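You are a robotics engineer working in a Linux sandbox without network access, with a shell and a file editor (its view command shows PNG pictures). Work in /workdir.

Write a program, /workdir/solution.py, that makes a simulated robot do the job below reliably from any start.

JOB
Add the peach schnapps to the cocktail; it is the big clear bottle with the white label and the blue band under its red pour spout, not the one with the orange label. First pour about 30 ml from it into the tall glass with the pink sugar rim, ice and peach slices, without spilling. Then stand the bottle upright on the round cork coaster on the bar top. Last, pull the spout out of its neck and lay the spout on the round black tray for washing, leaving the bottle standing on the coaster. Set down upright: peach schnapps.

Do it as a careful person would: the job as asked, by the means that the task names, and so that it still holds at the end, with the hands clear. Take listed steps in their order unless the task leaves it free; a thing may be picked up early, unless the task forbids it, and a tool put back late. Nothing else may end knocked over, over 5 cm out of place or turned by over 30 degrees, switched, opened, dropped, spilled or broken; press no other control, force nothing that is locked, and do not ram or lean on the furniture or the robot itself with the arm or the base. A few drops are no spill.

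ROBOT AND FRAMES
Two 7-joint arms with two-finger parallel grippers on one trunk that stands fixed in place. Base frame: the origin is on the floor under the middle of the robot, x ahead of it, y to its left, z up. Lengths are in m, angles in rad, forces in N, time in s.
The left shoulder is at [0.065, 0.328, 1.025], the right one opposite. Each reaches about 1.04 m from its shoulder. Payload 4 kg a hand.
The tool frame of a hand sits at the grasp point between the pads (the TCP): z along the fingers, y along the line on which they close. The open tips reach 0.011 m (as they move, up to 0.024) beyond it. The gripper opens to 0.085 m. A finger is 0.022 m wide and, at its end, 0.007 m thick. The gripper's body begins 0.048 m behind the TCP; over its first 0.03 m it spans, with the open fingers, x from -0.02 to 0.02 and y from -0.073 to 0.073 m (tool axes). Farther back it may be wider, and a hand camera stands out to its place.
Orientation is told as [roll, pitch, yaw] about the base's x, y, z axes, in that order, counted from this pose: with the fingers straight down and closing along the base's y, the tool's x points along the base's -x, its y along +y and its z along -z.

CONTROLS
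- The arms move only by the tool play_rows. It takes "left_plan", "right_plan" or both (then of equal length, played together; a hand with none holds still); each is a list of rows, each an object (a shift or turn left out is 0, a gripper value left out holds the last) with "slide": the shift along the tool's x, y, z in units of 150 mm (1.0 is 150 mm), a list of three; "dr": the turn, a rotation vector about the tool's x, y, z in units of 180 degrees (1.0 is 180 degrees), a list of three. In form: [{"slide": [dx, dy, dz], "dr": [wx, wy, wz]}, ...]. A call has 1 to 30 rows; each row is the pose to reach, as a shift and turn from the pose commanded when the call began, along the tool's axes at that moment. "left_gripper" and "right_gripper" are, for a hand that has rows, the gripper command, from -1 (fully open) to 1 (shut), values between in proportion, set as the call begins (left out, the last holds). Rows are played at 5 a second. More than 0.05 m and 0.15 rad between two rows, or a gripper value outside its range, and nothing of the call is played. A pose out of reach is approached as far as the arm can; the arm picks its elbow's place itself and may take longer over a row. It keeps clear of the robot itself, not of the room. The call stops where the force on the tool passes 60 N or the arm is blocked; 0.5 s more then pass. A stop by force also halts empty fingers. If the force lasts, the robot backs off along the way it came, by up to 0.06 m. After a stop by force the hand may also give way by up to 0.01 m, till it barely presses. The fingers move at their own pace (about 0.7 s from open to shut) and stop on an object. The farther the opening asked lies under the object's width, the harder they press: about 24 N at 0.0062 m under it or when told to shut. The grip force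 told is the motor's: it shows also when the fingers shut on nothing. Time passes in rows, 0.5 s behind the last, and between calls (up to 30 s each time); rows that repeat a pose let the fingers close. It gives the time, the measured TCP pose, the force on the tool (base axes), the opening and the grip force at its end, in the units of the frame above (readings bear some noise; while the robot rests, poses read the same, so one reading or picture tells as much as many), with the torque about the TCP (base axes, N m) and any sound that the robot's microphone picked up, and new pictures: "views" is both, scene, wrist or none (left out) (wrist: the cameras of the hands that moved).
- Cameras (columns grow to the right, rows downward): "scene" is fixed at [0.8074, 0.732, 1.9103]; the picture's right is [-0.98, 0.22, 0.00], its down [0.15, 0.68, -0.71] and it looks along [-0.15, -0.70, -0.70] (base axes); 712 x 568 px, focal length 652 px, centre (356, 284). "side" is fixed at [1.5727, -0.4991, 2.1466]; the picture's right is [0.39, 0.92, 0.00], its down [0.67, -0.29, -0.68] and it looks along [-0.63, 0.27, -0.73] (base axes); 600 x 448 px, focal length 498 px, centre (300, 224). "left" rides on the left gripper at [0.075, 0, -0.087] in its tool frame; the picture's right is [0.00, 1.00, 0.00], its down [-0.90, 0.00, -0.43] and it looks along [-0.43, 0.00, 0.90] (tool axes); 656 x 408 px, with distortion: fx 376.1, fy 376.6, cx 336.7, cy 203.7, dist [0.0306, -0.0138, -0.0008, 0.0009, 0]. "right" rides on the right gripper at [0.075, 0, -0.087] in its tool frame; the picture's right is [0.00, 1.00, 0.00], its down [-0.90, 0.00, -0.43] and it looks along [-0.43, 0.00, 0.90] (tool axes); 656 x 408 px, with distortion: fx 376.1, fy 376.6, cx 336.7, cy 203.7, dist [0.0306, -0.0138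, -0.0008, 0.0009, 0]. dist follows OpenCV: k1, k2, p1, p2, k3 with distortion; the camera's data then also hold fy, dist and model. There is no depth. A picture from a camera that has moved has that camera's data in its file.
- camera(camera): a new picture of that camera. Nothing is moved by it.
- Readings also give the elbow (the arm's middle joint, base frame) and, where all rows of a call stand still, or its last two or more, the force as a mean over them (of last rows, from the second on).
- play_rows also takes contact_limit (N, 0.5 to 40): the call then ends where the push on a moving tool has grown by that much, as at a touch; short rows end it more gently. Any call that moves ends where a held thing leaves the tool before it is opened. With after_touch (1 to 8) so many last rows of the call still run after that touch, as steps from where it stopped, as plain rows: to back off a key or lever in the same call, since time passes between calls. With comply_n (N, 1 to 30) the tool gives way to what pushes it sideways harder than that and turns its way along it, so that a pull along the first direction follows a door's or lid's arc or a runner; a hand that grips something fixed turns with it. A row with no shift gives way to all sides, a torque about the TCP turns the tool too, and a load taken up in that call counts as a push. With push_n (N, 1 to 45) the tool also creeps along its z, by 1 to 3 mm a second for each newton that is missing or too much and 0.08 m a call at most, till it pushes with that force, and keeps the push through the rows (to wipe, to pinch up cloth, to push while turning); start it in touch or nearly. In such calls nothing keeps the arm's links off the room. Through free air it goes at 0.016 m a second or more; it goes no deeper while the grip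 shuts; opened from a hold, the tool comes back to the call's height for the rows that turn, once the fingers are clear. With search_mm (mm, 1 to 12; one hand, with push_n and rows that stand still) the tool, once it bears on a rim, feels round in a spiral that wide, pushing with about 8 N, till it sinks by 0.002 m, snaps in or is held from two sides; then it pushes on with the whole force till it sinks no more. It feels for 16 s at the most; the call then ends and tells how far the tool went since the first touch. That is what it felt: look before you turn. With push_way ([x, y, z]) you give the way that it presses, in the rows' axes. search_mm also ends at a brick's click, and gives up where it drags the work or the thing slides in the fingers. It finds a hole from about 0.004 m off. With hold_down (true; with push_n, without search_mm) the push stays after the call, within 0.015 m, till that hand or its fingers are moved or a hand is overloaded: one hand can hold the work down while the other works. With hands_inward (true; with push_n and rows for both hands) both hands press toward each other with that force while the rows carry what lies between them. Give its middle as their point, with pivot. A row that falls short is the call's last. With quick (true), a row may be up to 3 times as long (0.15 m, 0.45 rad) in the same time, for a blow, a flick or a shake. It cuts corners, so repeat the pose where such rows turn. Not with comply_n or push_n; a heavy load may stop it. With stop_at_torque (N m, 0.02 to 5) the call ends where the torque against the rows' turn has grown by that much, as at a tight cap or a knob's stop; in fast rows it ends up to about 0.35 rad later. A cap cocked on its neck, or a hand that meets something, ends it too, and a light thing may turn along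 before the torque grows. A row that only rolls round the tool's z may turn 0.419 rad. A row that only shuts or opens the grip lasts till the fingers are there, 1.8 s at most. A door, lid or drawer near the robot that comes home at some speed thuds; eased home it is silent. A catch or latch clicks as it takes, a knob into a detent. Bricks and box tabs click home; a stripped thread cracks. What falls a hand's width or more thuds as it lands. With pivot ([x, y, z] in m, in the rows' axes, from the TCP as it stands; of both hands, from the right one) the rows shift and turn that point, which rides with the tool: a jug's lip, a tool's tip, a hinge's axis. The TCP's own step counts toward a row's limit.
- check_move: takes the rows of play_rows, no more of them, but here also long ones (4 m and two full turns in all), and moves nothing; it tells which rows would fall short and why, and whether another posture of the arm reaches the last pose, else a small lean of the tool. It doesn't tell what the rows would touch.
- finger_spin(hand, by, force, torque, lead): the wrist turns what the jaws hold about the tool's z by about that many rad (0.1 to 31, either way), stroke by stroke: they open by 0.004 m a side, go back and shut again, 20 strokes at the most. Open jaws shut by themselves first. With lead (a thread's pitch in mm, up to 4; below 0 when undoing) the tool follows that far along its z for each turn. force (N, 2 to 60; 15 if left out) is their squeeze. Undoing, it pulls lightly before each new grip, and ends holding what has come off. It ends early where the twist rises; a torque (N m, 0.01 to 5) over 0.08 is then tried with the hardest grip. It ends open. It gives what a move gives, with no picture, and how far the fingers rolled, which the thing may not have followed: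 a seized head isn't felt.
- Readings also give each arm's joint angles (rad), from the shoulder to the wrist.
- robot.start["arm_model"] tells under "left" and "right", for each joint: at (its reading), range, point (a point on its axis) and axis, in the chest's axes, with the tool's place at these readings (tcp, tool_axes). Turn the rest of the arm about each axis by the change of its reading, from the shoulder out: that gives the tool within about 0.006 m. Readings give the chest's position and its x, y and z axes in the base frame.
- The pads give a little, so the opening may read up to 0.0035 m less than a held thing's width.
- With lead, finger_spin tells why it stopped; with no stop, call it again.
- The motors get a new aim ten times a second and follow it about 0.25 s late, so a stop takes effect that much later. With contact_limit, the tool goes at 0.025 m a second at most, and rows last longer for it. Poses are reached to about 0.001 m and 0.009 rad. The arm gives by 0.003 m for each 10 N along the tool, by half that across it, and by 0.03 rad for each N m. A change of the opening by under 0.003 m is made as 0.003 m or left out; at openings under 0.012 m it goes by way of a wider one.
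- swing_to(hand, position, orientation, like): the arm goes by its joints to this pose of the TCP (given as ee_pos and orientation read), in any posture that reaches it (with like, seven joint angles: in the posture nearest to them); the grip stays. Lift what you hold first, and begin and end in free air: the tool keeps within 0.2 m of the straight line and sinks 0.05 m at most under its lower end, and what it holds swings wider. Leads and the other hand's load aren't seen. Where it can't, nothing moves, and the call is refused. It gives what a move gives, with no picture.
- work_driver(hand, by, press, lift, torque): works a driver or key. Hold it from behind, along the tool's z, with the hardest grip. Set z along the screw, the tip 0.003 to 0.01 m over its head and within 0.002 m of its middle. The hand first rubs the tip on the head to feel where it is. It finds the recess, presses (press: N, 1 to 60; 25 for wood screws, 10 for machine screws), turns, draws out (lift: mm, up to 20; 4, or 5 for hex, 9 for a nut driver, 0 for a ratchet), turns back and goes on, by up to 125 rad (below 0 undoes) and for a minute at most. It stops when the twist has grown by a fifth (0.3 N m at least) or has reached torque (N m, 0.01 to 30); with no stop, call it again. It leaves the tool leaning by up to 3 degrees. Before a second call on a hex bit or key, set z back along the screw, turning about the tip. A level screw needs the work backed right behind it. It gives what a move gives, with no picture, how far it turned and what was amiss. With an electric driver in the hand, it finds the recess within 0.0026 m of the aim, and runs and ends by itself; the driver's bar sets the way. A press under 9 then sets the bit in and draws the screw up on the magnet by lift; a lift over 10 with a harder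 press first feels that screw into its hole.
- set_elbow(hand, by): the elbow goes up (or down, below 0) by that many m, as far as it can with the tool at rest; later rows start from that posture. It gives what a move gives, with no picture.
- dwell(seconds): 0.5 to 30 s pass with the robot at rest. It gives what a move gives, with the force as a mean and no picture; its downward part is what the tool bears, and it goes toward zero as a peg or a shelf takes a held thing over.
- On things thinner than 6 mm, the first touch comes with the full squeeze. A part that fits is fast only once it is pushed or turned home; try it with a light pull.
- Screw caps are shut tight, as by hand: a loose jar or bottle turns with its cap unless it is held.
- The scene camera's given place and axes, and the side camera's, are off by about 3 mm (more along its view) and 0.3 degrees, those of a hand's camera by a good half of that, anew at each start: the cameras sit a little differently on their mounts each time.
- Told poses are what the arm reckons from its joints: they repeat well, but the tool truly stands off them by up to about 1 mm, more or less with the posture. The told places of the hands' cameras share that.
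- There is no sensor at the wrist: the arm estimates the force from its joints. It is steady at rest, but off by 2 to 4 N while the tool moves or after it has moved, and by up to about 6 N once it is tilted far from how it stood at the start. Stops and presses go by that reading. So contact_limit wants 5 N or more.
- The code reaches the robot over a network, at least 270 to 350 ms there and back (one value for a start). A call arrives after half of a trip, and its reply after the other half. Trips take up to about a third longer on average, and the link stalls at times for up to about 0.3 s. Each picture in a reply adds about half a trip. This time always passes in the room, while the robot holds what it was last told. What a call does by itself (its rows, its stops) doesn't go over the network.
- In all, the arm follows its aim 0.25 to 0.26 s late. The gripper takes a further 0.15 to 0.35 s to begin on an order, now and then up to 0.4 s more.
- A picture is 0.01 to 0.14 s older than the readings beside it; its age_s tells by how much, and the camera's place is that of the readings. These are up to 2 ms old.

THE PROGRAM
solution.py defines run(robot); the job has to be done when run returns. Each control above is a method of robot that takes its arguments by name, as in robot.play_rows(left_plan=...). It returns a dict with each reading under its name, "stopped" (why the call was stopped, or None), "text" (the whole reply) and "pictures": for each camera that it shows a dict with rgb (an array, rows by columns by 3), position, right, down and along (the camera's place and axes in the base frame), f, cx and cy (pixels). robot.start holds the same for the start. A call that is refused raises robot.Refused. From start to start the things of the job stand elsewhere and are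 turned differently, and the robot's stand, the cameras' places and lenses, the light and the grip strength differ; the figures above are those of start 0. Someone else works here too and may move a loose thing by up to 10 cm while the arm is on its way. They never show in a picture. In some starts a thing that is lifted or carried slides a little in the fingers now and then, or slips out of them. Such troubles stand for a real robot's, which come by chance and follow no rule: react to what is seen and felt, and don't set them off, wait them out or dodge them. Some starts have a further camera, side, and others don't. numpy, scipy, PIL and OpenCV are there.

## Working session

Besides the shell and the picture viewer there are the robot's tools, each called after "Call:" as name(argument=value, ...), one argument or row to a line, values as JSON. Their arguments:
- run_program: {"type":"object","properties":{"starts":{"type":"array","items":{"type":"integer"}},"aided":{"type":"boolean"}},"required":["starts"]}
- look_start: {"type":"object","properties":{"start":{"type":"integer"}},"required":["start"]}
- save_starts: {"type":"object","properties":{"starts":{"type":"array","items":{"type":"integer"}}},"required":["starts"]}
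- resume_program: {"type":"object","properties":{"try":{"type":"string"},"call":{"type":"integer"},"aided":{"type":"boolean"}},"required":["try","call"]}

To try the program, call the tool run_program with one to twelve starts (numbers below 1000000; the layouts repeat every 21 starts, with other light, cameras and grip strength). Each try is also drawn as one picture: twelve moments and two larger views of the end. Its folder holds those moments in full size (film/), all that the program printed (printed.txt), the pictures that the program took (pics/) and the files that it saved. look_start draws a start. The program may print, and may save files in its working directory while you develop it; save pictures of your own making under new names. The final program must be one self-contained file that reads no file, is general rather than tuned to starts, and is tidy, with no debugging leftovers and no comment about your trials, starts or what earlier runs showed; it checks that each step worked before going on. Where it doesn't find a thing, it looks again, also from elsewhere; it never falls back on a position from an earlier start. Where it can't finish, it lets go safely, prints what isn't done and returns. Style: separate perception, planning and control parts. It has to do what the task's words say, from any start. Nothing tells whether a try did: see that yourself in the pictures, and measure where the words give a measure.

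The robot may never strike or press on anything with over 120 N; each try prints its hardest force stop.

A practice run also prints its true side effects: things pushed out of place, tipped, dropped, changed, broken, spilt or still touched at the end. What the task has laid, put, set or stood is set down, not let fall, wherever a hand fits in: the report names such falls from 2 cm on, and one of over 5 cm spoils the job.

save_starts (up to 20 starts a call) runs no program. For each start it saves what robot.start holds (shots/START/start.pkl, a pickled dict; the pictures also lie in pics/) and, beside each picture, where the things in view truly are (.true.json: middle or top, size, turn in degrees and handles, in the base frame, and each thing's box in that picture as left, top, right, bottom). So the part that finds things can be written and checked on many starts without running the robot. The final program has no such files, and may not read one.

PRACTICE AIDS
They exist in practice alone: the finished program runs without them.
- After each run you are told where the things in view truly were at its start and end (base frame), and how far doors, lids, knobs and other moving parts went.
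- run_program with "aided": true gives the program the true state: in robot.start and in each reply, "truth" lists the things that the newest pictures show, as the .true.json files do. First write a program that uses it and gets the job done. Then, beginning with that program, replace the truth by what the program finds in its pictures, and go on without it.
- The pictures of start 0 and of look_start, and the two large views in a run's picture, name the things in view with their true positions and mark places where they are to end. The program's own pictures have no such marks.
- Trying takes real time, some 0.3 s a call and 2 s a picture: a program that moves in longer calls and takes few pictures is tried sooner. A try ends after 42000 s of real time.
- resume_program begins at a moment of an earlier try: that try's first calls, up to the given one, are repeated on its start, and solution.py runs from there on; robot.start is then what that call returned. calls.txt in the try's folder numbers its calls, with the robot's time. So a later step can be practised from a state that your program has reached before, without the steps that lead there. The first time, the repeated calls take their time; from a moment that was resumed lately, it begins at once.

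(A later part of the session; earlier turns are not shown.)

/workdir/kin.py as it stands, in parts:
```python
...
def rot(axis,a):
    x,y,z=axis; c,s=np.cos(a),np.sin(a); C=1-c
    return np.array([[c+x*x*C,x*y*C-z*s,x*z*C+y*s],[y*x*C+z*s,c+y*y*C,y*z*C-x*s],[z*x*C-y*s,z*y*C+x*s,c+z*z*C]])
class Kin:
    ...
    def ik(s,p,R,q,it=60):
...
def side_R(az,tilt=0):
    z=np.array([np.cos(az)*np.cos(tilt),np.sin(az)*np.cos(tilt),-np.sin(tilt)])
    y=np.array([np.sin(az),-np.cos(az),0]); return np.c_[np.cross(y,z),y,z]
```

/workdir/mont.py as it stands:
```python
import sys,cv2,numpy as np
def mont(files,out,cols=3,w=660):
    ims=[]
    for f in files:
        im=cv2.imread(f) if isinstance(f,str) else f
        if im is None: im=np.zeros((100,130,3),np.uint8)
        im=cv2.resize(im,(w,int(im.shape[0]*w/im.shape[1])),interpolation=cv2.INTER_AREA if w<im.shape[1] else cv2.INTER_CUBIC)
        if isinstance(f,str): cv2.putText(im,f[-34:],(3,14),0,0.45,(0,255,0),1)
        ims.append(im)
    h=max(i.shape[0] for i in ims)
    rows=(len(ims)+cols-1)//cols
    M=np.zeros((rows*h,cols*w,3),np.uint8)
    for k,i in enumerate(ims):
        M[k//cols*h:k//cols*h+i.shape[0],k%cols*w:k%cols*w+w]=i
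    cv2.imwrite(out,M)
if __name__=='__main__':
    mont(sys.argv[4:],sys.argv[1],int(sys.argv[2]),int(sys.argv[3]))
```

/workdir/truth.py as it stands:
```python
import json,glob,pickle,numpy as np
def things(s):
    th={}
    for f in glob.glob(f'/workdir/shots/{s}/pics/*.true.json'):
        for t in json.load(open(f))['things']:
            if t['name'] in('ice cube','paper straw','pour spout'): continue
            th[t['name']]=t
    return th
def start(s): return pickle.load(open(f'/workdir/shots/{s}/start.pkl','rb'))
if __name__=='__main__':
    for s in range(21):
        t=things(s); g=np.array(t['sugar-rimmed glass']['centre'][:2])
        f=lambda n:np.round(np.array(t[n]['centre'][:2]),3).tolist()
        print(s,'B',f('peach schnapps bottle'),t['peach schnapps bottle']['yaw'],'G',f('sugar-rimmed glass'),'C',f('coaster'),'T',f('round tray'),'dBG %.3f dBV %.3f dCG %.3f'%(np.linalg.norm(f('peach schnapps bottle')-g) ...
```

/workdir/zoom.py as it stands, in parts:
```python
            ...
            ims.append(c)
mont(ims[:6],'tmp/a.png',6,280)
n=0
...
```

```bash
cd /workdir
cat > lib.py <<'E'
import cv2, json, pickle
R_DOWN=np.diag([-1.,1.,-1.])
def rpy_to_R(o): return Rot.from_euler('xyz',o).as_matrix()@R_DOWN
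def R_to_rpy(R): return Rot.from_matrix(R@R_DOWN).as_euler('xyz').tolist()
def Rz(a): return rot((0,0,1),a)
def look_R(cam,target):
    """tool pose whose camera stands at cam and looks at target, tool x up"""
    a=np.array(target,float)-cam; a/=np.linalg.norm(a)
    az=np.arctan2(a[1],a[0]); tilt=np.arcsin(-a[2])-np.arcsin(0.4305)
    R=side_R(az,tilt); return np.array(cam)-R@np.array([0.075,0,-0.087]),R
class Bot:
    def __init__(s,robot):
        s.r=robot; s.last=robot.start; s.log=[]
        if 'arm_model' in robot.start: s.K={h:Kin(robot.start['arm_model'][h],np.array(robot.start['chest position'])) for h in('left','right')}
    def call(s,name,**kw):
        r=getattr(s.r,name)(**kw)
        if 'right_ee_pos' in r: s.last=r
        if r.get('stopped'): print('STOP',name,r['stopped'])
        return r
    def pose(s,h): return np.array(s.last[h+'_ee_pos']),rpy_to_R(s.last[h+'_orientation'])
    def q(s,h): return np.array(s.last[h+'_joint angles'])
    def rows(s,h,poses):
        p0,R0=s.pose(h)
        return [{'slide':(R0.T@(p-p0)/0.15).tolist(),'dr':(Rot.from_matrix(R0.T@R).as_rotvec()/np.pi).tolist()} for p,R in poses]
    def play(s,h,poses,grip=None,**kw):
        for i in range(0,len(poses),30):
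            a={h+'_plan':s.rows(h,poses[i:i+30])}
            if grip is not None: a[h+'_gripper']=grip
            r=s.call('play_rows',**a,**kw)
            if r['stopped']: break
        return r
    def line(s,h,p,R=None,step=0.03,turn=0.1,**kw):
        p0,R0=s.pose(h); R=R0 if R is None else R; p=np.array(p,float)
        w=Rot.from_matrix(R0.T@R).as_rotvec()
        n=int(max(1,np.ceil(np.linalg.norm(p-p0)/step),np.ceil(np.linalg.norm(w)/turn)))
        return s.play(h,[(p0+(p-p0)*k/n,R0@Rot.from_rotvec(w*k/n).as_matrix()) for k in range(1,n+1)],**kw)
    def grip(s,h,g,n=4,**kw): return s.play(h,[s.pose(h)]*n,grip=g,**kw)
    def swing(s,h,p,R,like):
        q=s.K[h].ik(np.array(p),R,like)
        print('swing',h,None if q is None else np.round(q,2))
        return s.call('swing_to',hand=h,position=list(map(float,p)),orientation=R_to_rpy(R),like=list(map(float,like if q is None else q)))
    def show(s,tag,h='right'):
        l=s.last; print(tag,l['t'],l[h+'_ee_pos'],'q',l[h+'_joint angles'],'F',l[h+'_contact_force'],'T',l[h+'_ft_torque'],'o',l[h+'_opening'],l[h+'_grip_force'])
def find(tr,name,near=None):
    c=[t for t in tr if t['name']==name]
    if near is not None: c.sort(key=lambda t:np.linalg.norm(np.array(t['centre'][:2])-near[:2]))
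    return c[0] if c else None
E
cat > e1.py <<'E'
def run(robot):
    b=Bot(robot); tr=robot.start['truth']
    if isinstance(tr,dict): print(tr.keys()); tr=tr['things']
    B=find(tr,'peach schnapps bottle'); G=np.array(find(tr,'sugar-rimmed glass')['centre']); print(B)
    P=np.array(B['centre']); yaw=np.radians(B['yaw']); Z=0.945
    for h in('left','right'): b.line(h,b.pose(h)[0]+[0,0,0.25])
    az=yaw+np.pi/2; R=side_R(az); d=R[:,2]
    neck=np.array([P[0],P[1],Z+0.25])
    p,RL=look_R(np.array([0.62,0.30,1.36]),[G[0]-0.05,G[1],1.2])
    b.swing('left',p,RL,[0.3,0.7,0,1.6,0,-0.8,0]); b.show('L','left')
    b.swing('right',neck-0.12*d+[0,0,0.12],R,[-0.3,0.7,-0.2,2.0,1.0,-1.3,-0.3]); b.show('R')
    b.call('camera',camera='left'); b.call('camera',camera='right')
    b.line('right',neck-0.12*d+[0,0,0.03],R,views='wrist')
    b.line('right',neck-0.05*d+[0,0,0.03],R,views='wrist')
    b.line('right',neck,R,views='wrist')
    g=neck.copy(); g[2]=Z+0.125
    b.line('right',g,R,step=0.015,views='wrist'); b.show('at')
    r=b.call('dwell',seconds=2); print(r['text'])
    b.grip('right',1,views='both'); b.show('gripped')
    b.line('right',g+[0,0,0.03],R,step=0.008); b.show('lifted')
    for k in range(3): b.call('dwell',seconds=2); b.show('dw')
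    b.line('right',g+[0,0,0.14],R,step=0.02,views='both'); b.show('lifted')
    for k in range(2): b.call('dwell',seconds=2); b.show('dw')
    # pour
    az=np.radians(60); R=side_R(az); u=R[:,1]
    tipz=0.343-0.125
    def pose(t,h):
        Rt=R@rot((0,0,1),t)
        tip=np.array([G[0],G[1],1.171+h])-0.015*u
        return tip-Rt@np.array([tipz,0.012,0]),Rt
    b.line('right',pose(np.radians(45),0.17)[0],R)
    b.line('right',*pose(np.radians(45),0.12))
    b.line('right',*pose(np.radians(70),0.035),views='both'); b.show('70')
    b.call('dwell',seconds=2); b.show('dw')
    for t in (75,80,85,90,95,100,105,110):
        b.line('right',*pose(np.radians(t),0.03)); b.show(str(t))
        r=b.call('camera',camera='left')
        print([x for x in r['truth'] if 'glass' in x['name'] or 'schnapps' in x['name']] if t in(75,110) else '')
    for k in range(3): b.call('dwell',seconds=0.5); b.show('dw')
    b.call('camera',camera='scene')
    b.play('right',[pose(np.radians(t),0.03) for t in range(103,65,-7)]); b.show('70')
    b.call('dwell',seconds=2); b.show('dw'); b.call('camera',camera='left')
    b.line('right',*pose(np.radians(45),0.12))
    b.line('right',pose(np.radians(45),0.17)[0],R)
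    R=side_R(yaw+np.pi/2)
    b.line('right',g+[0,0,0.14],R); b.call('dwell',seconds=2); b.show('dw')
    b.line('right',g+[0,0,0.03],R); b.call('dwell',seconds=2); b.show('dw')
    b.line('right',g+[0,0,-0.003],R,contact_limit=5); b.show('down')
    b.grip('right',-1)
E
cat kin.py lib.py e1.py > solution.py
```

```text
(no output)
```

Call:
run_program(
  starts=[0],
  aided=true,
)

```text
start 0: the program ran to its end; ended at 121 s after 54 calls; force stops 0; side effects: none; picture: runs/003_start0/film.png
truly, at the start (base frame, m): peach schnapps bottle middle [0.511, -0.035, 1.091], turned -34.0 degrees; sugar-rimmed glass middle [0.694, -0.012, 1.058], turned 90.0 degrees; coaster middle [0.545, 0.209, 0.948], turned 98.0 degrees; round tray middle [0.983, -0.001, 0.957], turned -90.0 degrees; peach vodka bottle middle [0.71, -0.368, 1.088], turned 114.0 degrees; pour spout middle [0.511, -0.035, 1.252], turned -34.0 degrees; pour spout middle [0.71, -0.368, 1.246], turned 114.0 degrees; ice cube middle [0.722, 0.412, 0.995], turned 94.0 degrees; ice cube middle [0.735, 0.366, 1.001], turned 48.0 degrees; ice cube middle [0.741, 0.451, 0.993], turned 103.0 degrees; ice cube middle [0.761, 0.353, 0.992], turned 108.0 degrees; ice cube middle [0.754, 0.417, 0.994], turned -135.0 degrees; ice cube middle [0.785, 0.36, 1.012], turned 84.0 degrees; ice bucket middle [0.785, 0.41, 1.005], turned 90.0 degrees; paper straw middle [0.728, 0.588, 1.053], turned -132.0 degrees; ice cube middle [0.79, 0.424, 1.006], turned 156.0 degrees
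truly, at the end (base frame, m): peach schnapps bottle middle [0.511, -0.034, 1.091], turned -33.0 degrees; sugar-rimmed glass middle [0.694, -0.012, 1.058], turned 90.0 degrees; coaster middle [0.545, 0.209, 0.948], turned 98.0 degrees; round tray middle [0.983, -0.001, 0.957], turned -90.0 degrees; pour spout middle [0.511, -0.034, 1.252], turned -33.0 degrees; ice cube middle [0.701, -0.026, 1.138], turned 88.0 degrees; ice cube middle [0.687, 0.001, 1.166], turned 97.0 degrees; ice cube middle [0.704, 0.003, 1.138], turned 84.0 degrees; ice cube middle [0.735, 0.366, 1.001], turned 48.0 degrees; ice cube middle [0.785, 0.36, 1.012], turned 84.0 degrees; ice cube middle [0.761, 0.353, 0.992], turned 108.0 degrees; plain tall glass middle [0.88, 0.235, 1.058], turned 90.0 degrees; ice cube middle [0.822, 0.356, 1.015], turned 123.0 degrees; ice cube middle [0.722, 0.412, 0.995], turned 94.0 degrees; ice cube middle [0.754, 0.417, 0.994], turned -135.0 degrees; ice cube middle [0.79, 0.424, 1.006], turned 156.0 degrees
 q [-0.185, 0.387, -0.929, 2.089, 0.506, -0.721, -1.641] F [-0.4, -1.9, -8.2] T [-0.31, -0.1, 0.76] o 0.0764 23.7

95 85.9 [0.4945, 0.1035, 1.2325] q [-0.255, 0.363, -1.002, 2.047, 0.538, -0.646, -1.782] F [-0.8, -0.3, -9.3] T [-0.27, -0.28, 0.75] o 0.0764 24.0

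100 87.7 [0.4974, 0.1017, 1.2507] q [-0.319, 0.356, -1.073, 2.012, 0.567, -0.595, -1.902] F [-0.8, 0.0, -7.8] T [-0.59, 0.0, 0.61] o 0.0764 23.4

105 89.3 [0.5003, 0.099, 1.269] q [-0.403, 0.354, -1.168, 1.967, 0.611, -0.517, -2.035] F [-0.2, 0.0, -8.8] T [-0.31, -0.23, 0.71] o 0.0764 24.0

110 90.9 [0.5082, 0.0962, 1.2866] q [-0.468, 0.382, -1.257, 1.918, 0.637, -0.449, -2.142] F [0.0, -0.6, -6.9] T [-0.35, 0.1, 0.71] o 0.0764 24.6
[{'name': 'peach schnapps bottle', 'centre': [0.522, 0.088, 1.281], 'size': [0.077, 0.077, 0.292], 'yaw': 146.0, 'tilt': 110, 'foot_top_z': [1.194, 1.369]}, {'name': 'sugar-rimmed glass', 'centre': [0.694, -0.012, 1.058], 'size': [0.079, 0.079, 0.226], 'yaw': 90.0, 'tilt': 0, 'foot_top_z': [0.945, 1.171]}, {'name': 'plain tall glass', 'centre': [0.88, 0.235, 1.058], 'size': [0.079, 0.079, 0.226], 'yaw': 90.0, 'tilt': 0, 'foot_top_z': [0.945, 1.171]}]
dw 92.9 [0.5076, 0.0961, 1.2869] q [-0.469, 0.379, -1.258, 1.918, 0.635, -0.449, -2.142] F [-0.3, -0.9, -7.2] T [-0.37, 0.1, 0.72] o 0.0764 23.8
dw 94.3 [0.5076, 0.0961, 1.2869] q [-0.469, 0.379, -1.258, 1.918, 0.635, -0.449, -2.142] F [-0.2, -1.0, -7.1] T [-0.38, 0.1, 0.73] o 0.0764 24.0
dw 95.7 [0.5076, 0.0961, 1.2869] q [-0.469, 0.379, -1.258, 1.918, 0.635, -0.449, -2.142] F [-0.3, -1.0, -6.9] T [-0.38, 0.11, 0.72] o 0.0764 24.2
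70 98.3 [0.5027, 0.0993, 1.1296] q [-0.021, 0.56, -0.707, 2.18, 0.524, -0.958, -1.122] F [-1.1, -0.5, -7.5] T [-0.48, -0.47, 0.61] o 0.0764 23.8
dw 101.2 [0.5029, 0.0992, 1.1301] q [-0.019, 0.555, -0.705, 2.178, 0.524, -0.955, -1.119] F [-0.9, -1.2, -8.0] T [-0.34, -0.39, 0.7] o 0.0764 23.7
dw 111.3 [0.5118, -0.035, 1.2101] q [-0.187, 0.182, -0.365, 2.222, 0.988, -1.04, -0.555] F [-0.1, -1.2, -7.6] T [-0.38, 0.18, 0.79] o 0.0764 24.1
dw 115.9 [0.5107, -0.0353, 1.0996] q [-0.126, 0.494, -0.337, 2.372, 0.846, -1.251, -0.115] F [0.0, -0.5, -7.2] T [-0.24, -0.05, 0.76] o 0.0764 23.4
STOP play_rows stopped in row 2 (right hand): the force on the tool changed by as much as was asked; the commanded pose now lies on the row's line, as far along as the tool got
down 118.3 [0.5113, -0.0346, 1.0709] q [-0.093, 0.59, -0.3, 2.389, 0.834, -1.323, -0.024] F [0.4, -0.7, -3.3] T [-0.24, 0.13, 0.76] o 0.0764 23.9
```

```bash
cd /workdir; ls runs/003_start0 runs/003_start0/pics | tr '\n' ' '; grep -v "^\[{" runs/003_start0/printed.txt | cut -c1-200 | grep -v '^left\|^chest\|^$' | head -40
```

```text
runs/003_start0: calls.txt film film.png pics printed.txt solution.py  runs/003_start0/pics: 000_left.json 000_left.png 000_right.json 000_right.png 000_scene.json 000_scene.png 000_side.json 000_side.png 008_left.json 008_left.png 009_right.json 009_right.png 010_right.json 010_right.png 011_right.json 011_right.png 012_right.json 012_right.png 014_right.json 014_right.png 017_right.json 017_right.png 017_scene.json 017_scene.png 023_right.json 023_right.png 023_scene.json 023_scene.png 030_right.json 030_right.png 030_scene.json 030_scene.png 033_left.json 033_left.png 036_left.json 036_left.png 038_left.json 038_left.png 040_left.json 040_left.png 043_left.json 043_left.png 045_left.json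 045_left.png 047_left.json 047_left.png 050_left.json 050_left.png 054_scene.json 054_scene.png 058_left.json 058_left.png {'name': 'peach schnapps bottle', 'centre': [0.511, -0.035, 1.091], 'size': [0.077, 0.077, 0.292], 'yaw': -34.0, 'tilt': 0, 'foot_top_z': [0.945, 1.237]}
swing left [-0.5   0.71 -0.33  1.06  1.84 -1.7  -1.39]
L 21.1 [0.6266, 0.2154, 1.2827] q [-0.487, 0.709, -0.304, 1.065, 1.82, -1.703, -1.393] F [2.5, 1.5, 0.8] T [0.22, 0.01, -0.43] o 0.0851 0.1
swing right [-0.49 -0.16 -0.17  2.14  1.44 -1.34 -1.15]
solution.py:88: UserWarning: Gimbal lock detected. Setting third angle to zero since it is not possible to uniquely determine all angles.
  b.swing('right',neck-0.12*d+[0,0,0.12],R,[-0.3,0.7,-0.2,2.0,1.0,-1.3,-0.3]); b.show('R')
R 34.3 [0.4436, -0.1346, 1.3151] q [-0.422, -0.168, -0.113, 2.143, 1.438, -1.314, -1.15] F [0.4, -0.8, 1.7] T [-0.38, 0.11, 0.66] o 0.0851 0.1
at 43.2 [0.5114, -0.035, 1.0706] q [-0.099, 0.593, -0.314, 2.393, 0.826, -1.321, -0.009] F [0.3, -1.0, 1.9] T [-0.41, 0.14, 0.84] o 0.0851 0.0
t: 46.3
right_ee_pos: [0.511, -0.0346, 1.0708]
right_orientation: [0.923, 1.571, -1.248]
right_contact_force: [-0.8, -1.0, 1.8]
right_mean force: [-0.85, -0.9, 1.85]
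right_ft_torque: [-0.32, 0.13, 0.73]
right_opening: 0.0851
right_grip_force: 0.0
right_joint angles: [-0.098, 0.593, -0.316, 2.395, 0.822, -1.321, -0.007]
right_elbow: [0.292, -0.358, 1.3752]
gripped 48.4 [0.5112, -0.035, 1.0709] q [-0.101, 0.593, -0.316, 2.393, 0.829, -1.321, -0.01] F [1.6, -0.7, 1.5] T [-0.24, -0.14, 0.49] o 0.0767 23.9
lifted 50.4 [0.5107, -0.0348, 1.0998] q [-0.12, 0.494, -0.335, 2.374, 0.838, -1.253, -0.11] F [-0.4, -1.2, -8.0] T [-0.37, 0.02, 0.71] o 0.0767 23.6
dw 53.3 [0.5108, -0.0348, 1.0995] q [-0.12, 0.496, -0.335, 2.374, 0.84, -1.255, -0.11] F [-0.5, -1.2, -8.4] T [-0.35, 0.02, 0.69] o 0.0767 23.9
dw 56.3 [0.5108, -0.0348, 1.0995] q [-0.12, 0.496, -0.335, 2.374, 0.84, -1.255, -0.11] F [-0.7, -1.3, -8.5] T [-0.35, -0.01, 0.68] o 0.0767 24.1
dw 59.2 [0.5108, -0.0348, 1.0995] q [-0.12, 0.496, -0.335, 2.374, 0.84, -1.255, -0.11] F [-0.8, -1.3, -8.4] T [-0.35, 0.01, 0.65] o 0.0767 24.0
lifted 61.3 [0.5111, -0.0356, 1.2102] q [-0.201, 0.18, -0.379, 2.222, 0.988, -1.038, -0.557] F [-0.8, -0.4, -9.1] T [-0.27, 0.05, 0.67] o 0.0767 24.1
dw 64.6 [0.5111, -0.0353, 1.21] q [-0.199, 0.182, -0.379, 2.224, 0.986, -1.04, -0.555] F [-0.5, -0.1, -8.7] T [-0.32, 0.12, 0.67] o 0.0767 23.9
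dw 67.4 [0.5111, -0.0353, 1.21] q [-0.199, 0.182, -0.379, 2.224, 0.986, -1.04, -0.555] F [-0.7, 0.1, -8.6] T [-0.34, 0.14, 0.62] o 0.0767 23.8
70 74.4 [0.4993, 0.1003, 1.143] q [-0.031, 0.515, -0.733, 2.175, 0.494, -0.913, -1.176] F [-0.3, 0.2, -8.2] T [-0.39, -0.36, 0.75] o 0.0764 23.6
dw 77.7 [0.4992, 0.0998, 1.1432] q [-0.031, 0.518, -0.735, 2.176, 0.494, -0.922, -1.175] F [-0.1, 0.3, -8.3] T [-0.41, -0.23, 0.64] o 0.0764 23.4
75 78.9 [0.496, 0.1024, 1.1566] q [-0.058, 0.494, -0.777, 2.166, 0.483, -0.887, -1.264] F [-0.7, -0.9, -8.9] T [-0.43, -0.17, 0.61] o 0.0764 23.6
80 80.5 [0.4939, 0.1039, 1.1746] q [-0.094, 0.457, -0.829, 2.145, 0.473, -0.831, -1.374] F [-0.6, -1.4, -8.9] T [-0.5, -0.26, 0.75] o 0.0764 23.7
85 82.4 [0.4913, 0.1046, 1.1941] q [-0.155, 0.426, -0.897, 2.117, 0.501, -0.766, -1.515] F [-1.0, -0.4, -8.7] T [-0.58, -0.11, 0.65] o 0.0764 23.5
90 84.0 [0.4919, 0.1046, 1.2128] q [-0.185, 0.387, -0.929, 2.089, 0.506, -0.721, -1.641] F [-0.4, -1.9, -8.2] T [-0.31, -0.1, 0.76] o 0.0764 23.7
95 85.9 [0.4945, 0.1035, 1.2325] q [-0.255, 0.363, -1.002, 2.047, 0.538, -0.646, -1.782] F [-0.8, -0.3, -9.3] T [-0.27, -0.28, 0.75] o 0.0764 24.0
100 87.7 [0.4974, 0.1017, 1.2507] q [-0.319, 0.356, -1.073, 2.012, 0.567, -0.595, -1.902] F [-0.8, 0.0, -7.8] T [-0.59, 0.0, 0.61] o 0.0764 23.4
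105 89.3 [0.5003, 0.099, 1.269] q [-0.403, 0.354, -1.168, 1.967, 0.611, -0.517, -2.035] F [-0.2, 0.0, -8.8] T [-0.31, -0.23, 0.71] o 0.0764 24.0
110 90.9 [0.5082, 0.0962, 1.2866] q [-0.468, 0.382, -1.257, 1.918, 0.637, -0.449, -2.142] F [0.0, -0.6, -6.9] T [-0.35, 0.1, 0.71] o 0.0764 24.6
dw 92.9 [0.5076, 0.0961, 1.2869] q [-0.469, 0.379, -1.258, 1.918, 0.635, -0.449, -2.142] F [-0.3, -0.9, -7.2] T [-0.37, 0.1, 0.72] o 0.0764 23.8
dw 94.3 [0.5076, 0.0961, 1.2869] q [-0.469, 0.379, -1.258, 1.918, 0.635, -0.449, -2.142] F [-0.2, -1.0, -7.1] T [-0.38, 0.1, 0.73] o 0.0764 24.0
dw 95.7 [0.5076, 0.0961, 1.2869] q [-0.469, 0.379, -1.258, 1.918, 0.635, -0.449, -2.142] F [-0.3, -1.0, -6.9] T [-0.38, 0.11, 0.72] o 0.0764 24.2
70 98.3 [0.5027, 0.0993, 1.1296] q [-0.021, 0.56, -0.707, 2.18, 0.524, -0.958, -1.122] F [-1.1, -0.5, -7.5] T [-0.48, -0.47, 0.61] o 0.0764 23.8
```

View /workdir/runs/003_start0/film.png

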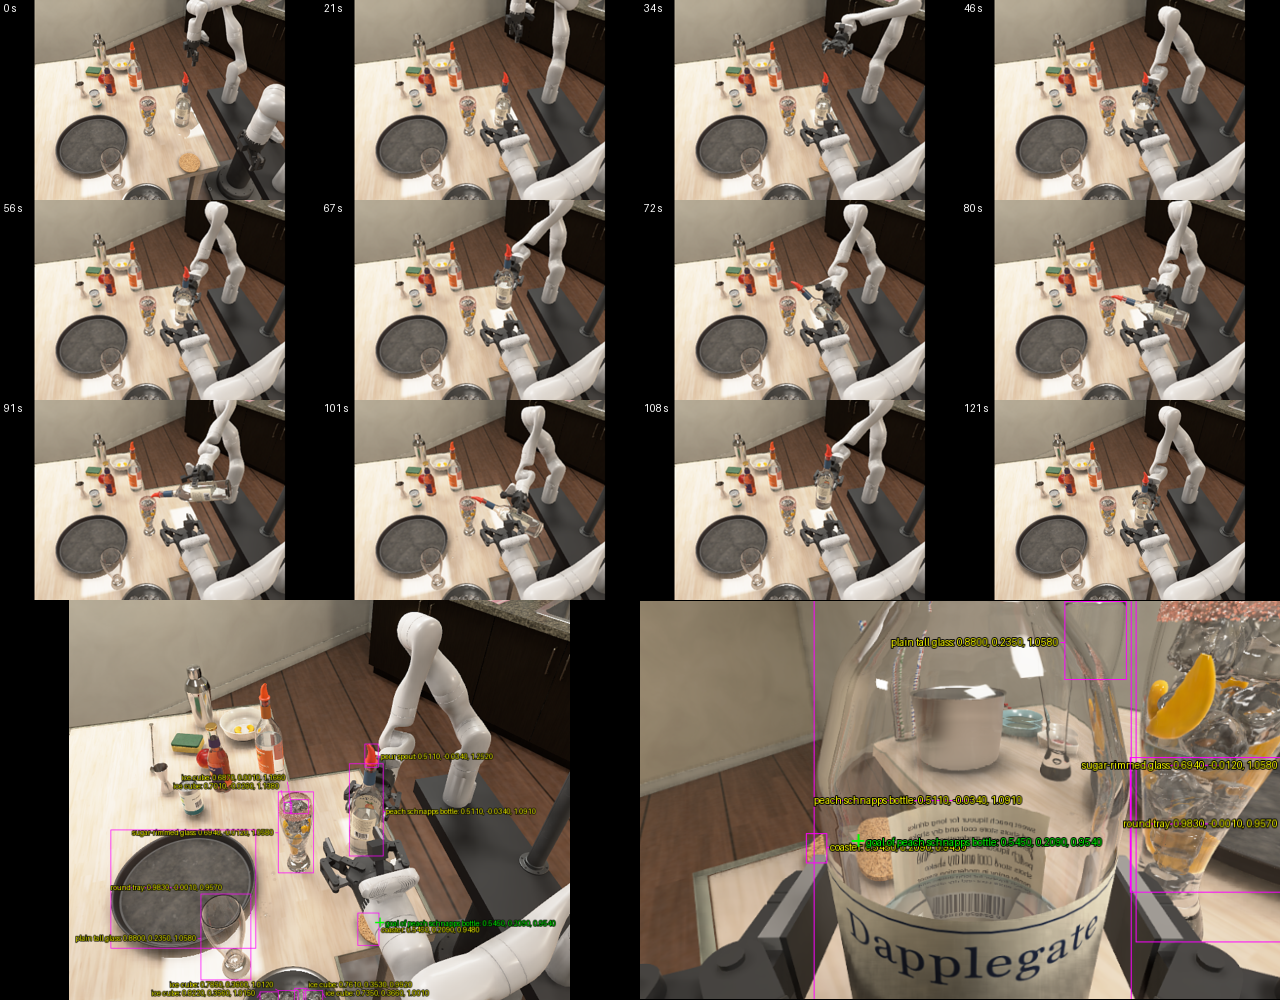

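```bash
cd /workdir; python3 - <<'E'
from mont import *
d='runs/003_start0/pics/'
ims=[]
for n,t in zip(['033','036','038','040','043','045','047','050','058'],[75,80,85,90,95,100,105,110,70]):
    im=cv2.imread(d+n+'_left.png')[130:370,190:450].copy(); cv2.putText(im,str(t),(3,20),0,0.6,(0,255,0),1); ims.append(im)
mont(ims,'tmp/a.png',3,560)
mont([d+n+'.png' for n in['008_left','009_right','010_right','011_right','012_right','030_right']],'tmp/b.png',3,600)
E
```

```text
(no output)
```

View /workdir/tmp/a.png

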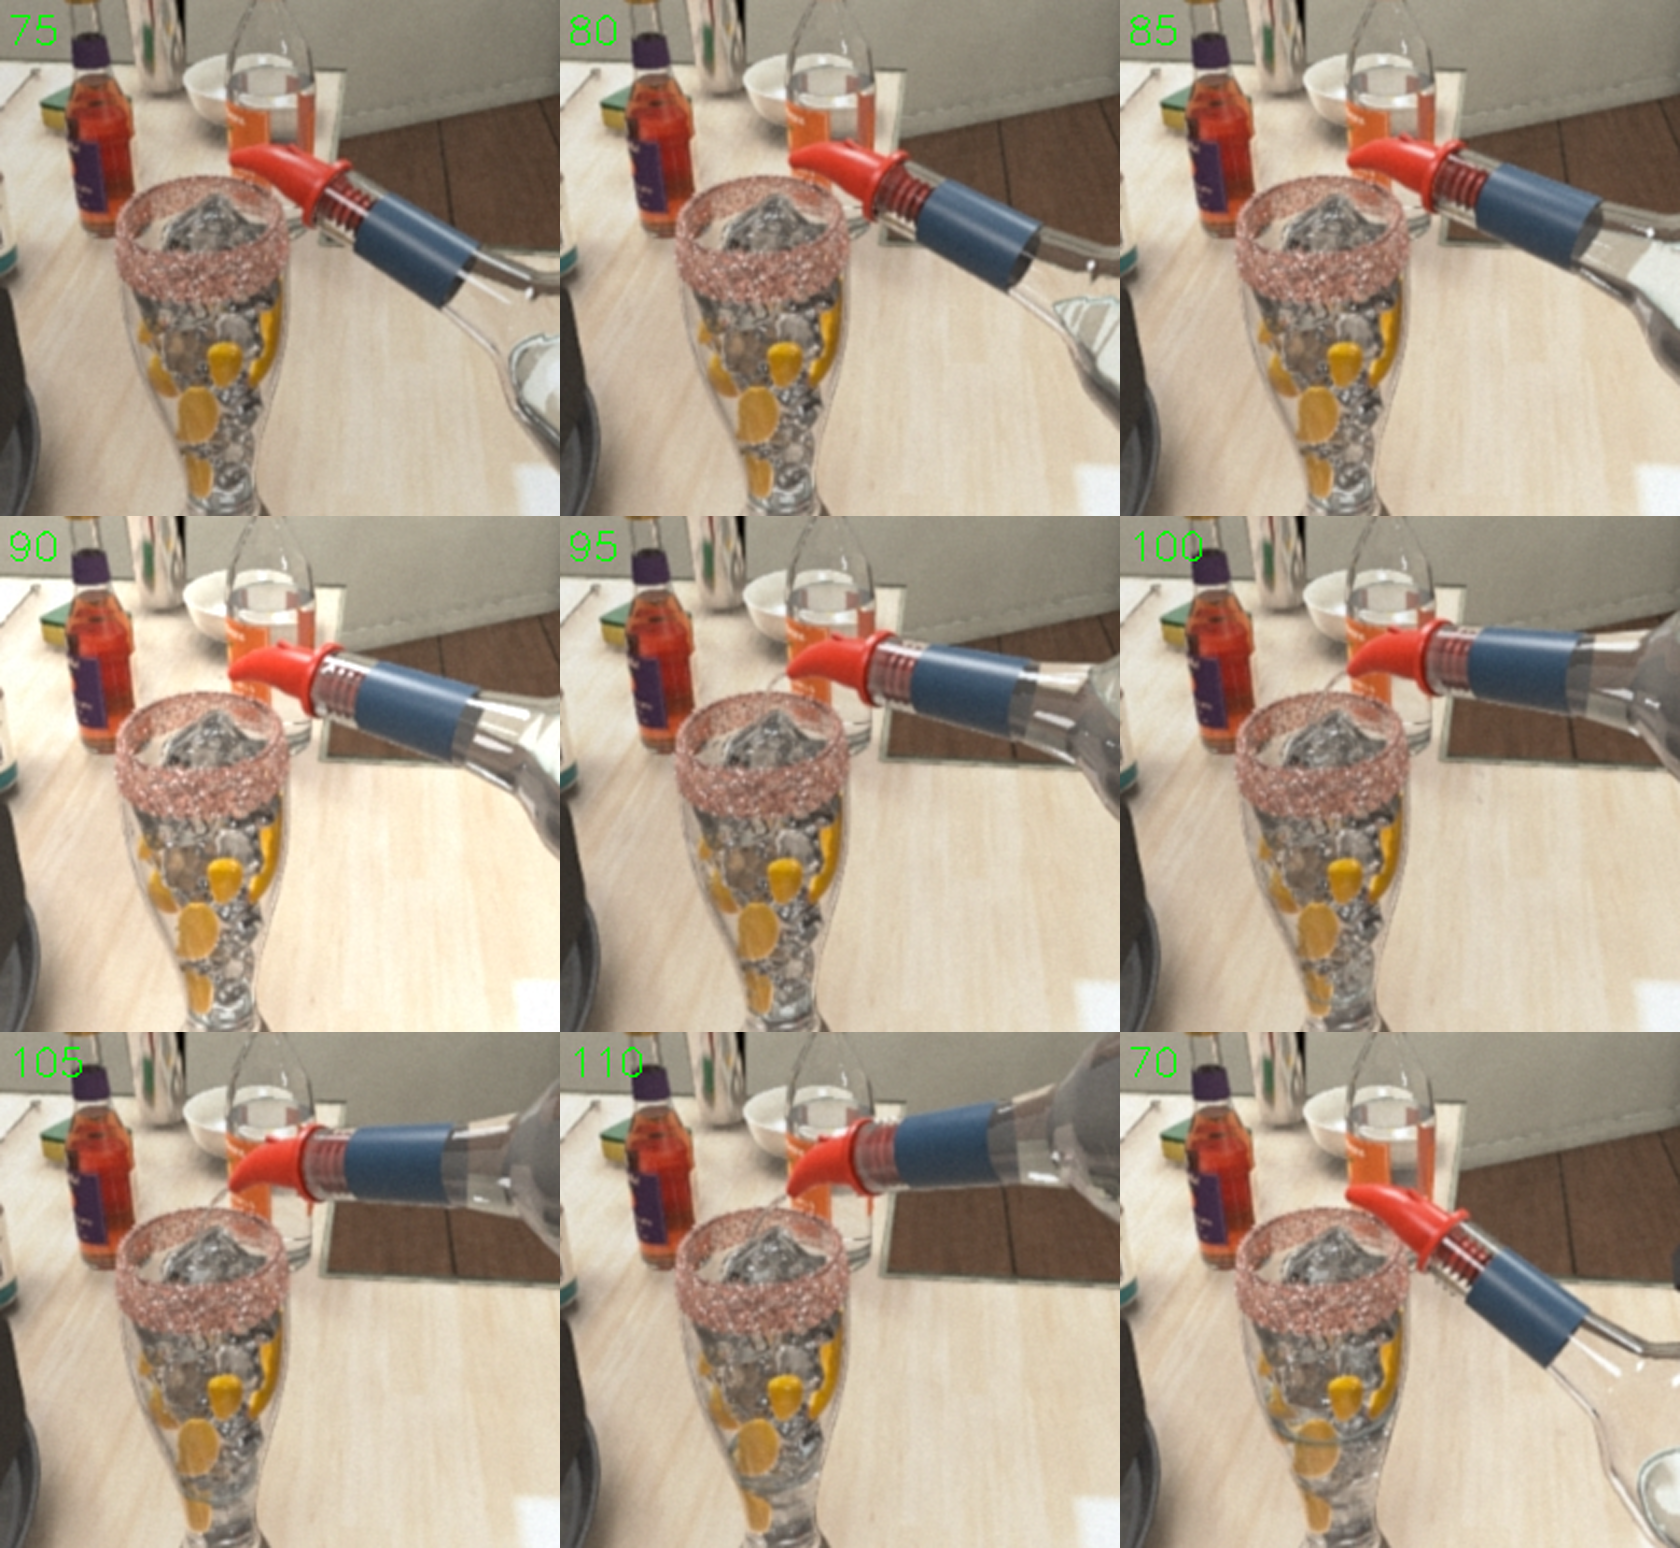

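View /workdir/tmp/b.png

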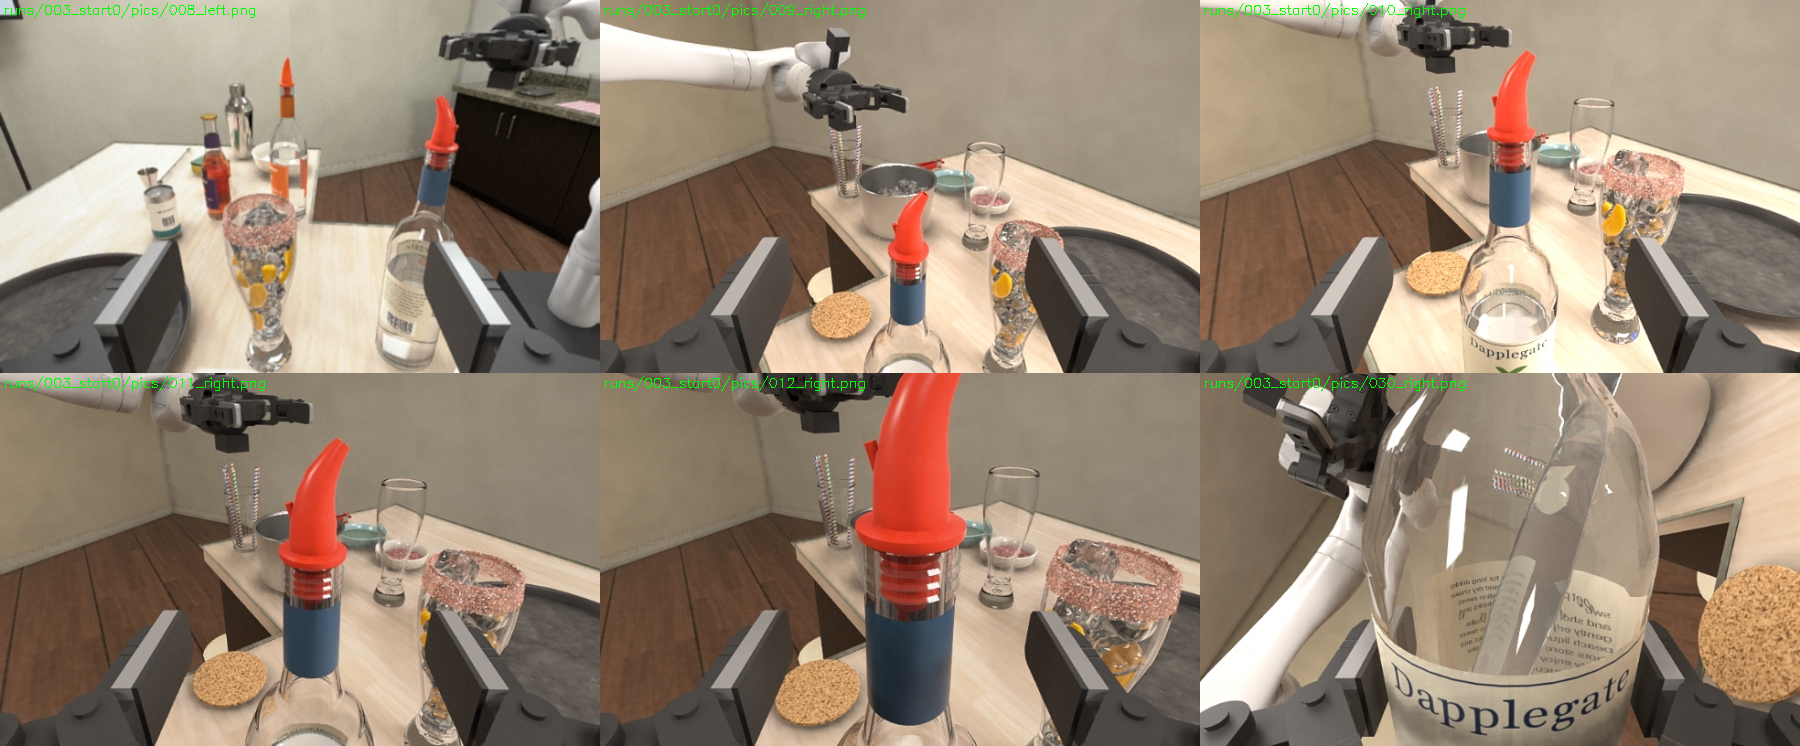

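```bash
cd /workdir
python3 - <<'E'
from mont import *
d='runs/003_start0/pics/'
mont([d+n+'.png' for n in['017_right','023_right']],'tmp/b.png',2,900)
E
ls runs/003_start0/film; head -c 900 runs/003_start0/calls.txt
```

```text
00_0s.png
01_21s.png
02_34s.png
03_46s.png
04_56s.png
05_67s.png
06_72s.png
07_80s.png
08_91s.png
09_101s.png
10_108s.png
11_121s.png
1 2.8 s play_rows
2 6.1 s play_rows
3 21.1 s swing_to
4 34.3 s swing_to
5 34.7 s camera
6 35.3 s camera
7 37.2 s play_rows
8 38.8 s play_rows
9 40.3 s play_rows
10 43.2 s play_rows
11 46.3 s dwell
12 48.4 s play_rows
13 50.4 s play_rows
14 53.3 s dwell
15 56.3 s dwell
16 59.2 s dwell
17 61.3 s play_rows
18 64.6 s dwell
19 67.4 s dwell
20 69.3 s play_rows
21 72.5 s play_rows
22 74.4 s play_rows
23 77.7 s dwell
24 78.9 s play_rows
25 79.2 s camera
26 80.5 s play_rows
27 81.0 s camera
28 82.4 s play_rows
29 82.8 s camera
30 84.0 s play_rows
31 84.4 s camera
32 85.9 s play_rows
33 86.3 s camera
34 87.7 s play_rows
35 88.0 s camera
36 89.3 s play_rows
37 89.7 s camera
38 90.9 s play_rows
39 91.3 s camera
40 92.9 s dwell
41 94.3 s dwell
42 95.7 s dwell
43 96.1 s camera
44 98.3 s play_rows
45 101.2 s dwell
46 101.6 s camera
47 103.5 s play_rows
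48 105.9 s play_rows
49 108.4 s play_rows
50 111.3
```

View /workdir/tmp/b.png

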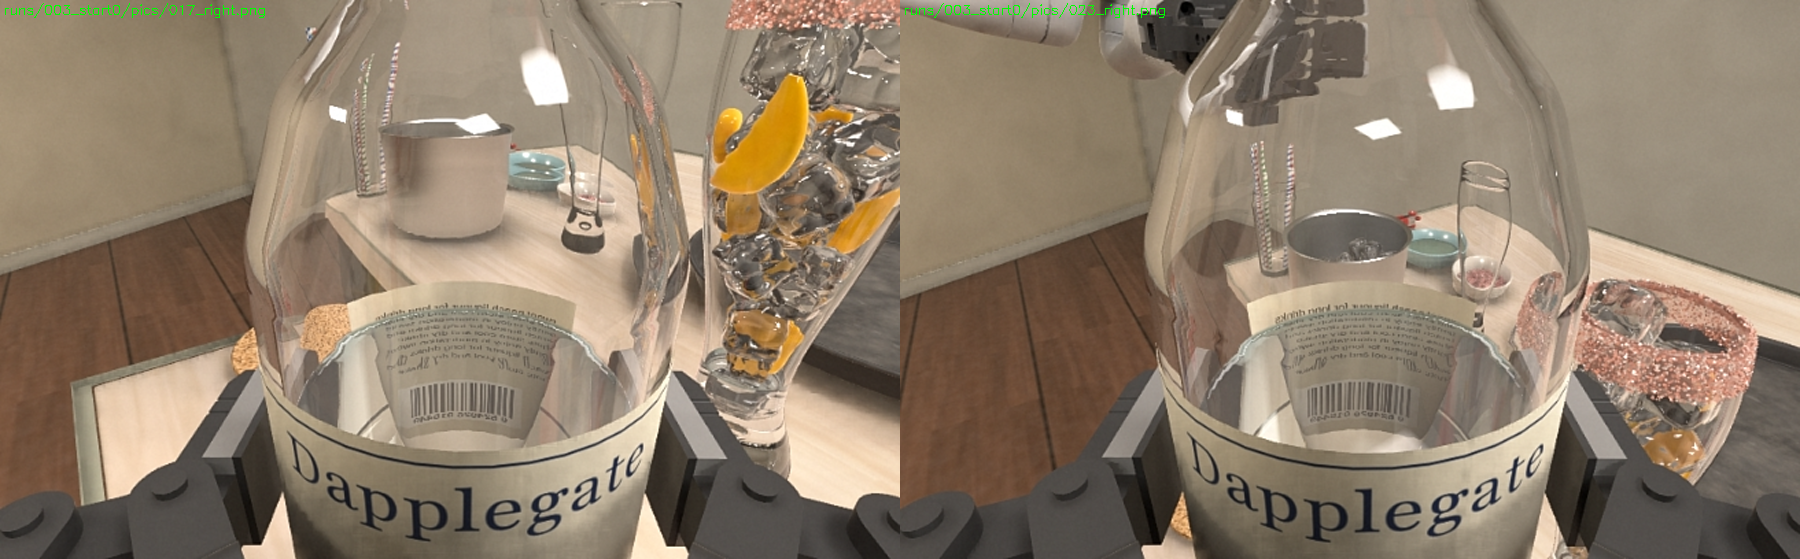

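```bash
cd /workdir
cat > e2.py <<'E'
def run(robot):
    import warnings; warnings.simplefilter('ignore')
    b=Bot(robot); tr=robot.start['truth']
    B=find(tr,'peach schnapps bottle'); G=np.array(find(tr,'sugar-rimmed glass')['centre'])
    C=np.array(find(tr,'coaster')['centre']); T=np.array(find(tr,'round tray')['centre'])
    P=np.array(B['centre']); yaw=np.radians(B['yaw']); Z=0.945
    for h in('left','right'): b.line(h,b.pose(h)[0]+[0,0,0.32],step=0.045)
    az=yaw-np.pi/2; R=side_R(az); d=R[:,2]
    neck=np.array([P[0],P[1],Z+0.25])
    p,RR=look_R(np.array([0.50,-0.42,1.52]),[G[0]-0.05,G[1],1.15])
    b.swing('right',p,RR,[-0.5,0.2,-0.3,1.6,1.4,-1.3,-1.0]); b.show('R')
    b.swing('left',np.array([0.5,0.15,1.45]),side_R(np.radians(-40),0.3),[0,0.2,0,1.8,1.0,-1.0,-0.8]); b.show('L','left')
    b.call('camera',camera='left'); b.call('camera',camera='right')
    b.line('left',neck-0.12*d+[0,0,0.03],R,views='wrist')
    b.line('left',neck,R,views='wrist')
    g=neck.copy(); g[2]=Z+0.125
    b.line('left',g,R,step=0.015); b.show('at','left')
    b.grip('left',1,views='wrist')
    b.line('left',g+[0,0,0.02],R,step=0.008); b.show('lifted','left')
    az=np.radians(-60); R=side_R(az); u=-R[:,1]
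    tipz=0.343-0.125
    def pose(t):
        Rt=R@rot((0,0,1),-t); deg=np.degrees(t)
        tip=np.array([G[0],G[1],1.171+np.interp(deg,[0,40,70,85],[0.137,0.09,0.04,0.03])])-u*np.interp(deg,[0,40,70],[0.20,0.09,0.015])
        return tip-Rt@np.array([tipz,-0.012,0]),Rt
    b.line('left',*pose(0)); b.show('stand','left')
    p,RR=look_R(np.array([0.72,-0.30,1.42]),[G[0]-0.05,G[1]-0.03,1.19])
    b.line('right',p,RR)
    def level(): b.call('dwell',seconds=2); b.call('camera',camera='left')
    level()
    for top,hold in ((118,10),(118,20),(134,10),(110,20)):
        b.play('left',[pose(np.radians(t)) for t in range(7,71,7)])
        if hold==10: b.call('camera',camera='right')
        ts=list(range(78,top+1,8)); ts=ts+[top]*hold+ts[-2::-1]+[70]
        t0=b.last['t']
        if len(ts)>30:
            b.play('left',[pose(np.radians(t)) for t in ts[:15]]); b.show('mid','left'); b.call('camera',camera='right')
            b.play('left',[pose(np.radians(t)) for t in ts[15:]])
        else: b.play('left',[pose(np.radians(t)) for t in ts])
        print('pour',top,hold,len(ts),t0,b.last['t'])
        b.play('left',[pose(np.radians(t)) for t in range(63,-1,-7)])
        level()
    b.call('camera',camera='right')
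    c=np.array([C[0],C[1],Z+0.006+0.125]); R=side_R(np.radians(-60))
    b.line('left',c+[0,0,0.014],R); b.line('left',c-[0,0,0.004],R,contact_limit=7); b.show('down','left')
    # pull
    az=np.radians(50); R=side_R(az); d=R[:,2]; s=np.array([C[0],C[1],Z+0.006+0.299])-0.005*d
    b.line('right',s-0.12*d+[0,0,0.1],R,views='wrist'); b.line('right',s-0.07*d,R,views='wrist'); b.line('right',s,R,views='both')
    b.grip('right',1); b.show('grip')
    for k in range(1,9):
        b.play('right',[(b.pose('right')[0]+[0,0,0.002*j],R) for j in (1,2)]); print(b.last['right_ee_pos'],b.last['right_contact_force'],b.last['right_opening'],b.last['left_ee_pos'][2],b.last['left_contact_force'])
    b.line('right',s+[0,0,0.06],R,step=0.01,views='both'); b.show('pulled')
    b.grip('left',-1); p,RL=b.pose('left'); b.line('left',p+[0,0,0.12]); b.line('left',p+[0,0,0.12]-0.08*RL[:,2])
    tgt=np.array([T[0]-0.115,T[1]-0.06,Z+0.04]); R=side_R(np.radians(18),np.radians(35))
    b.line('right',[0.7,-0.15,1.36],side_R(np.radians(18),0.1))
    b.line('right',tgt+[-0.03,-0.01,0.15],R,views='both'); b.show('over')
    b.line('right',tgt+[0,0,0.02],R,views='both'); b.show('over')
    b.line('right',tgt-[0,0,0.02],R,contact_limit=6,views='both'); b.show('touch')
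    b.grip('right',-0.2,views='both')
    b.line('right',tgt+[-0.05,-0.015,0.15],R,views='both')
E
cat kin.py lib.py e2.py > solution.py
```

```text
(no output)
```

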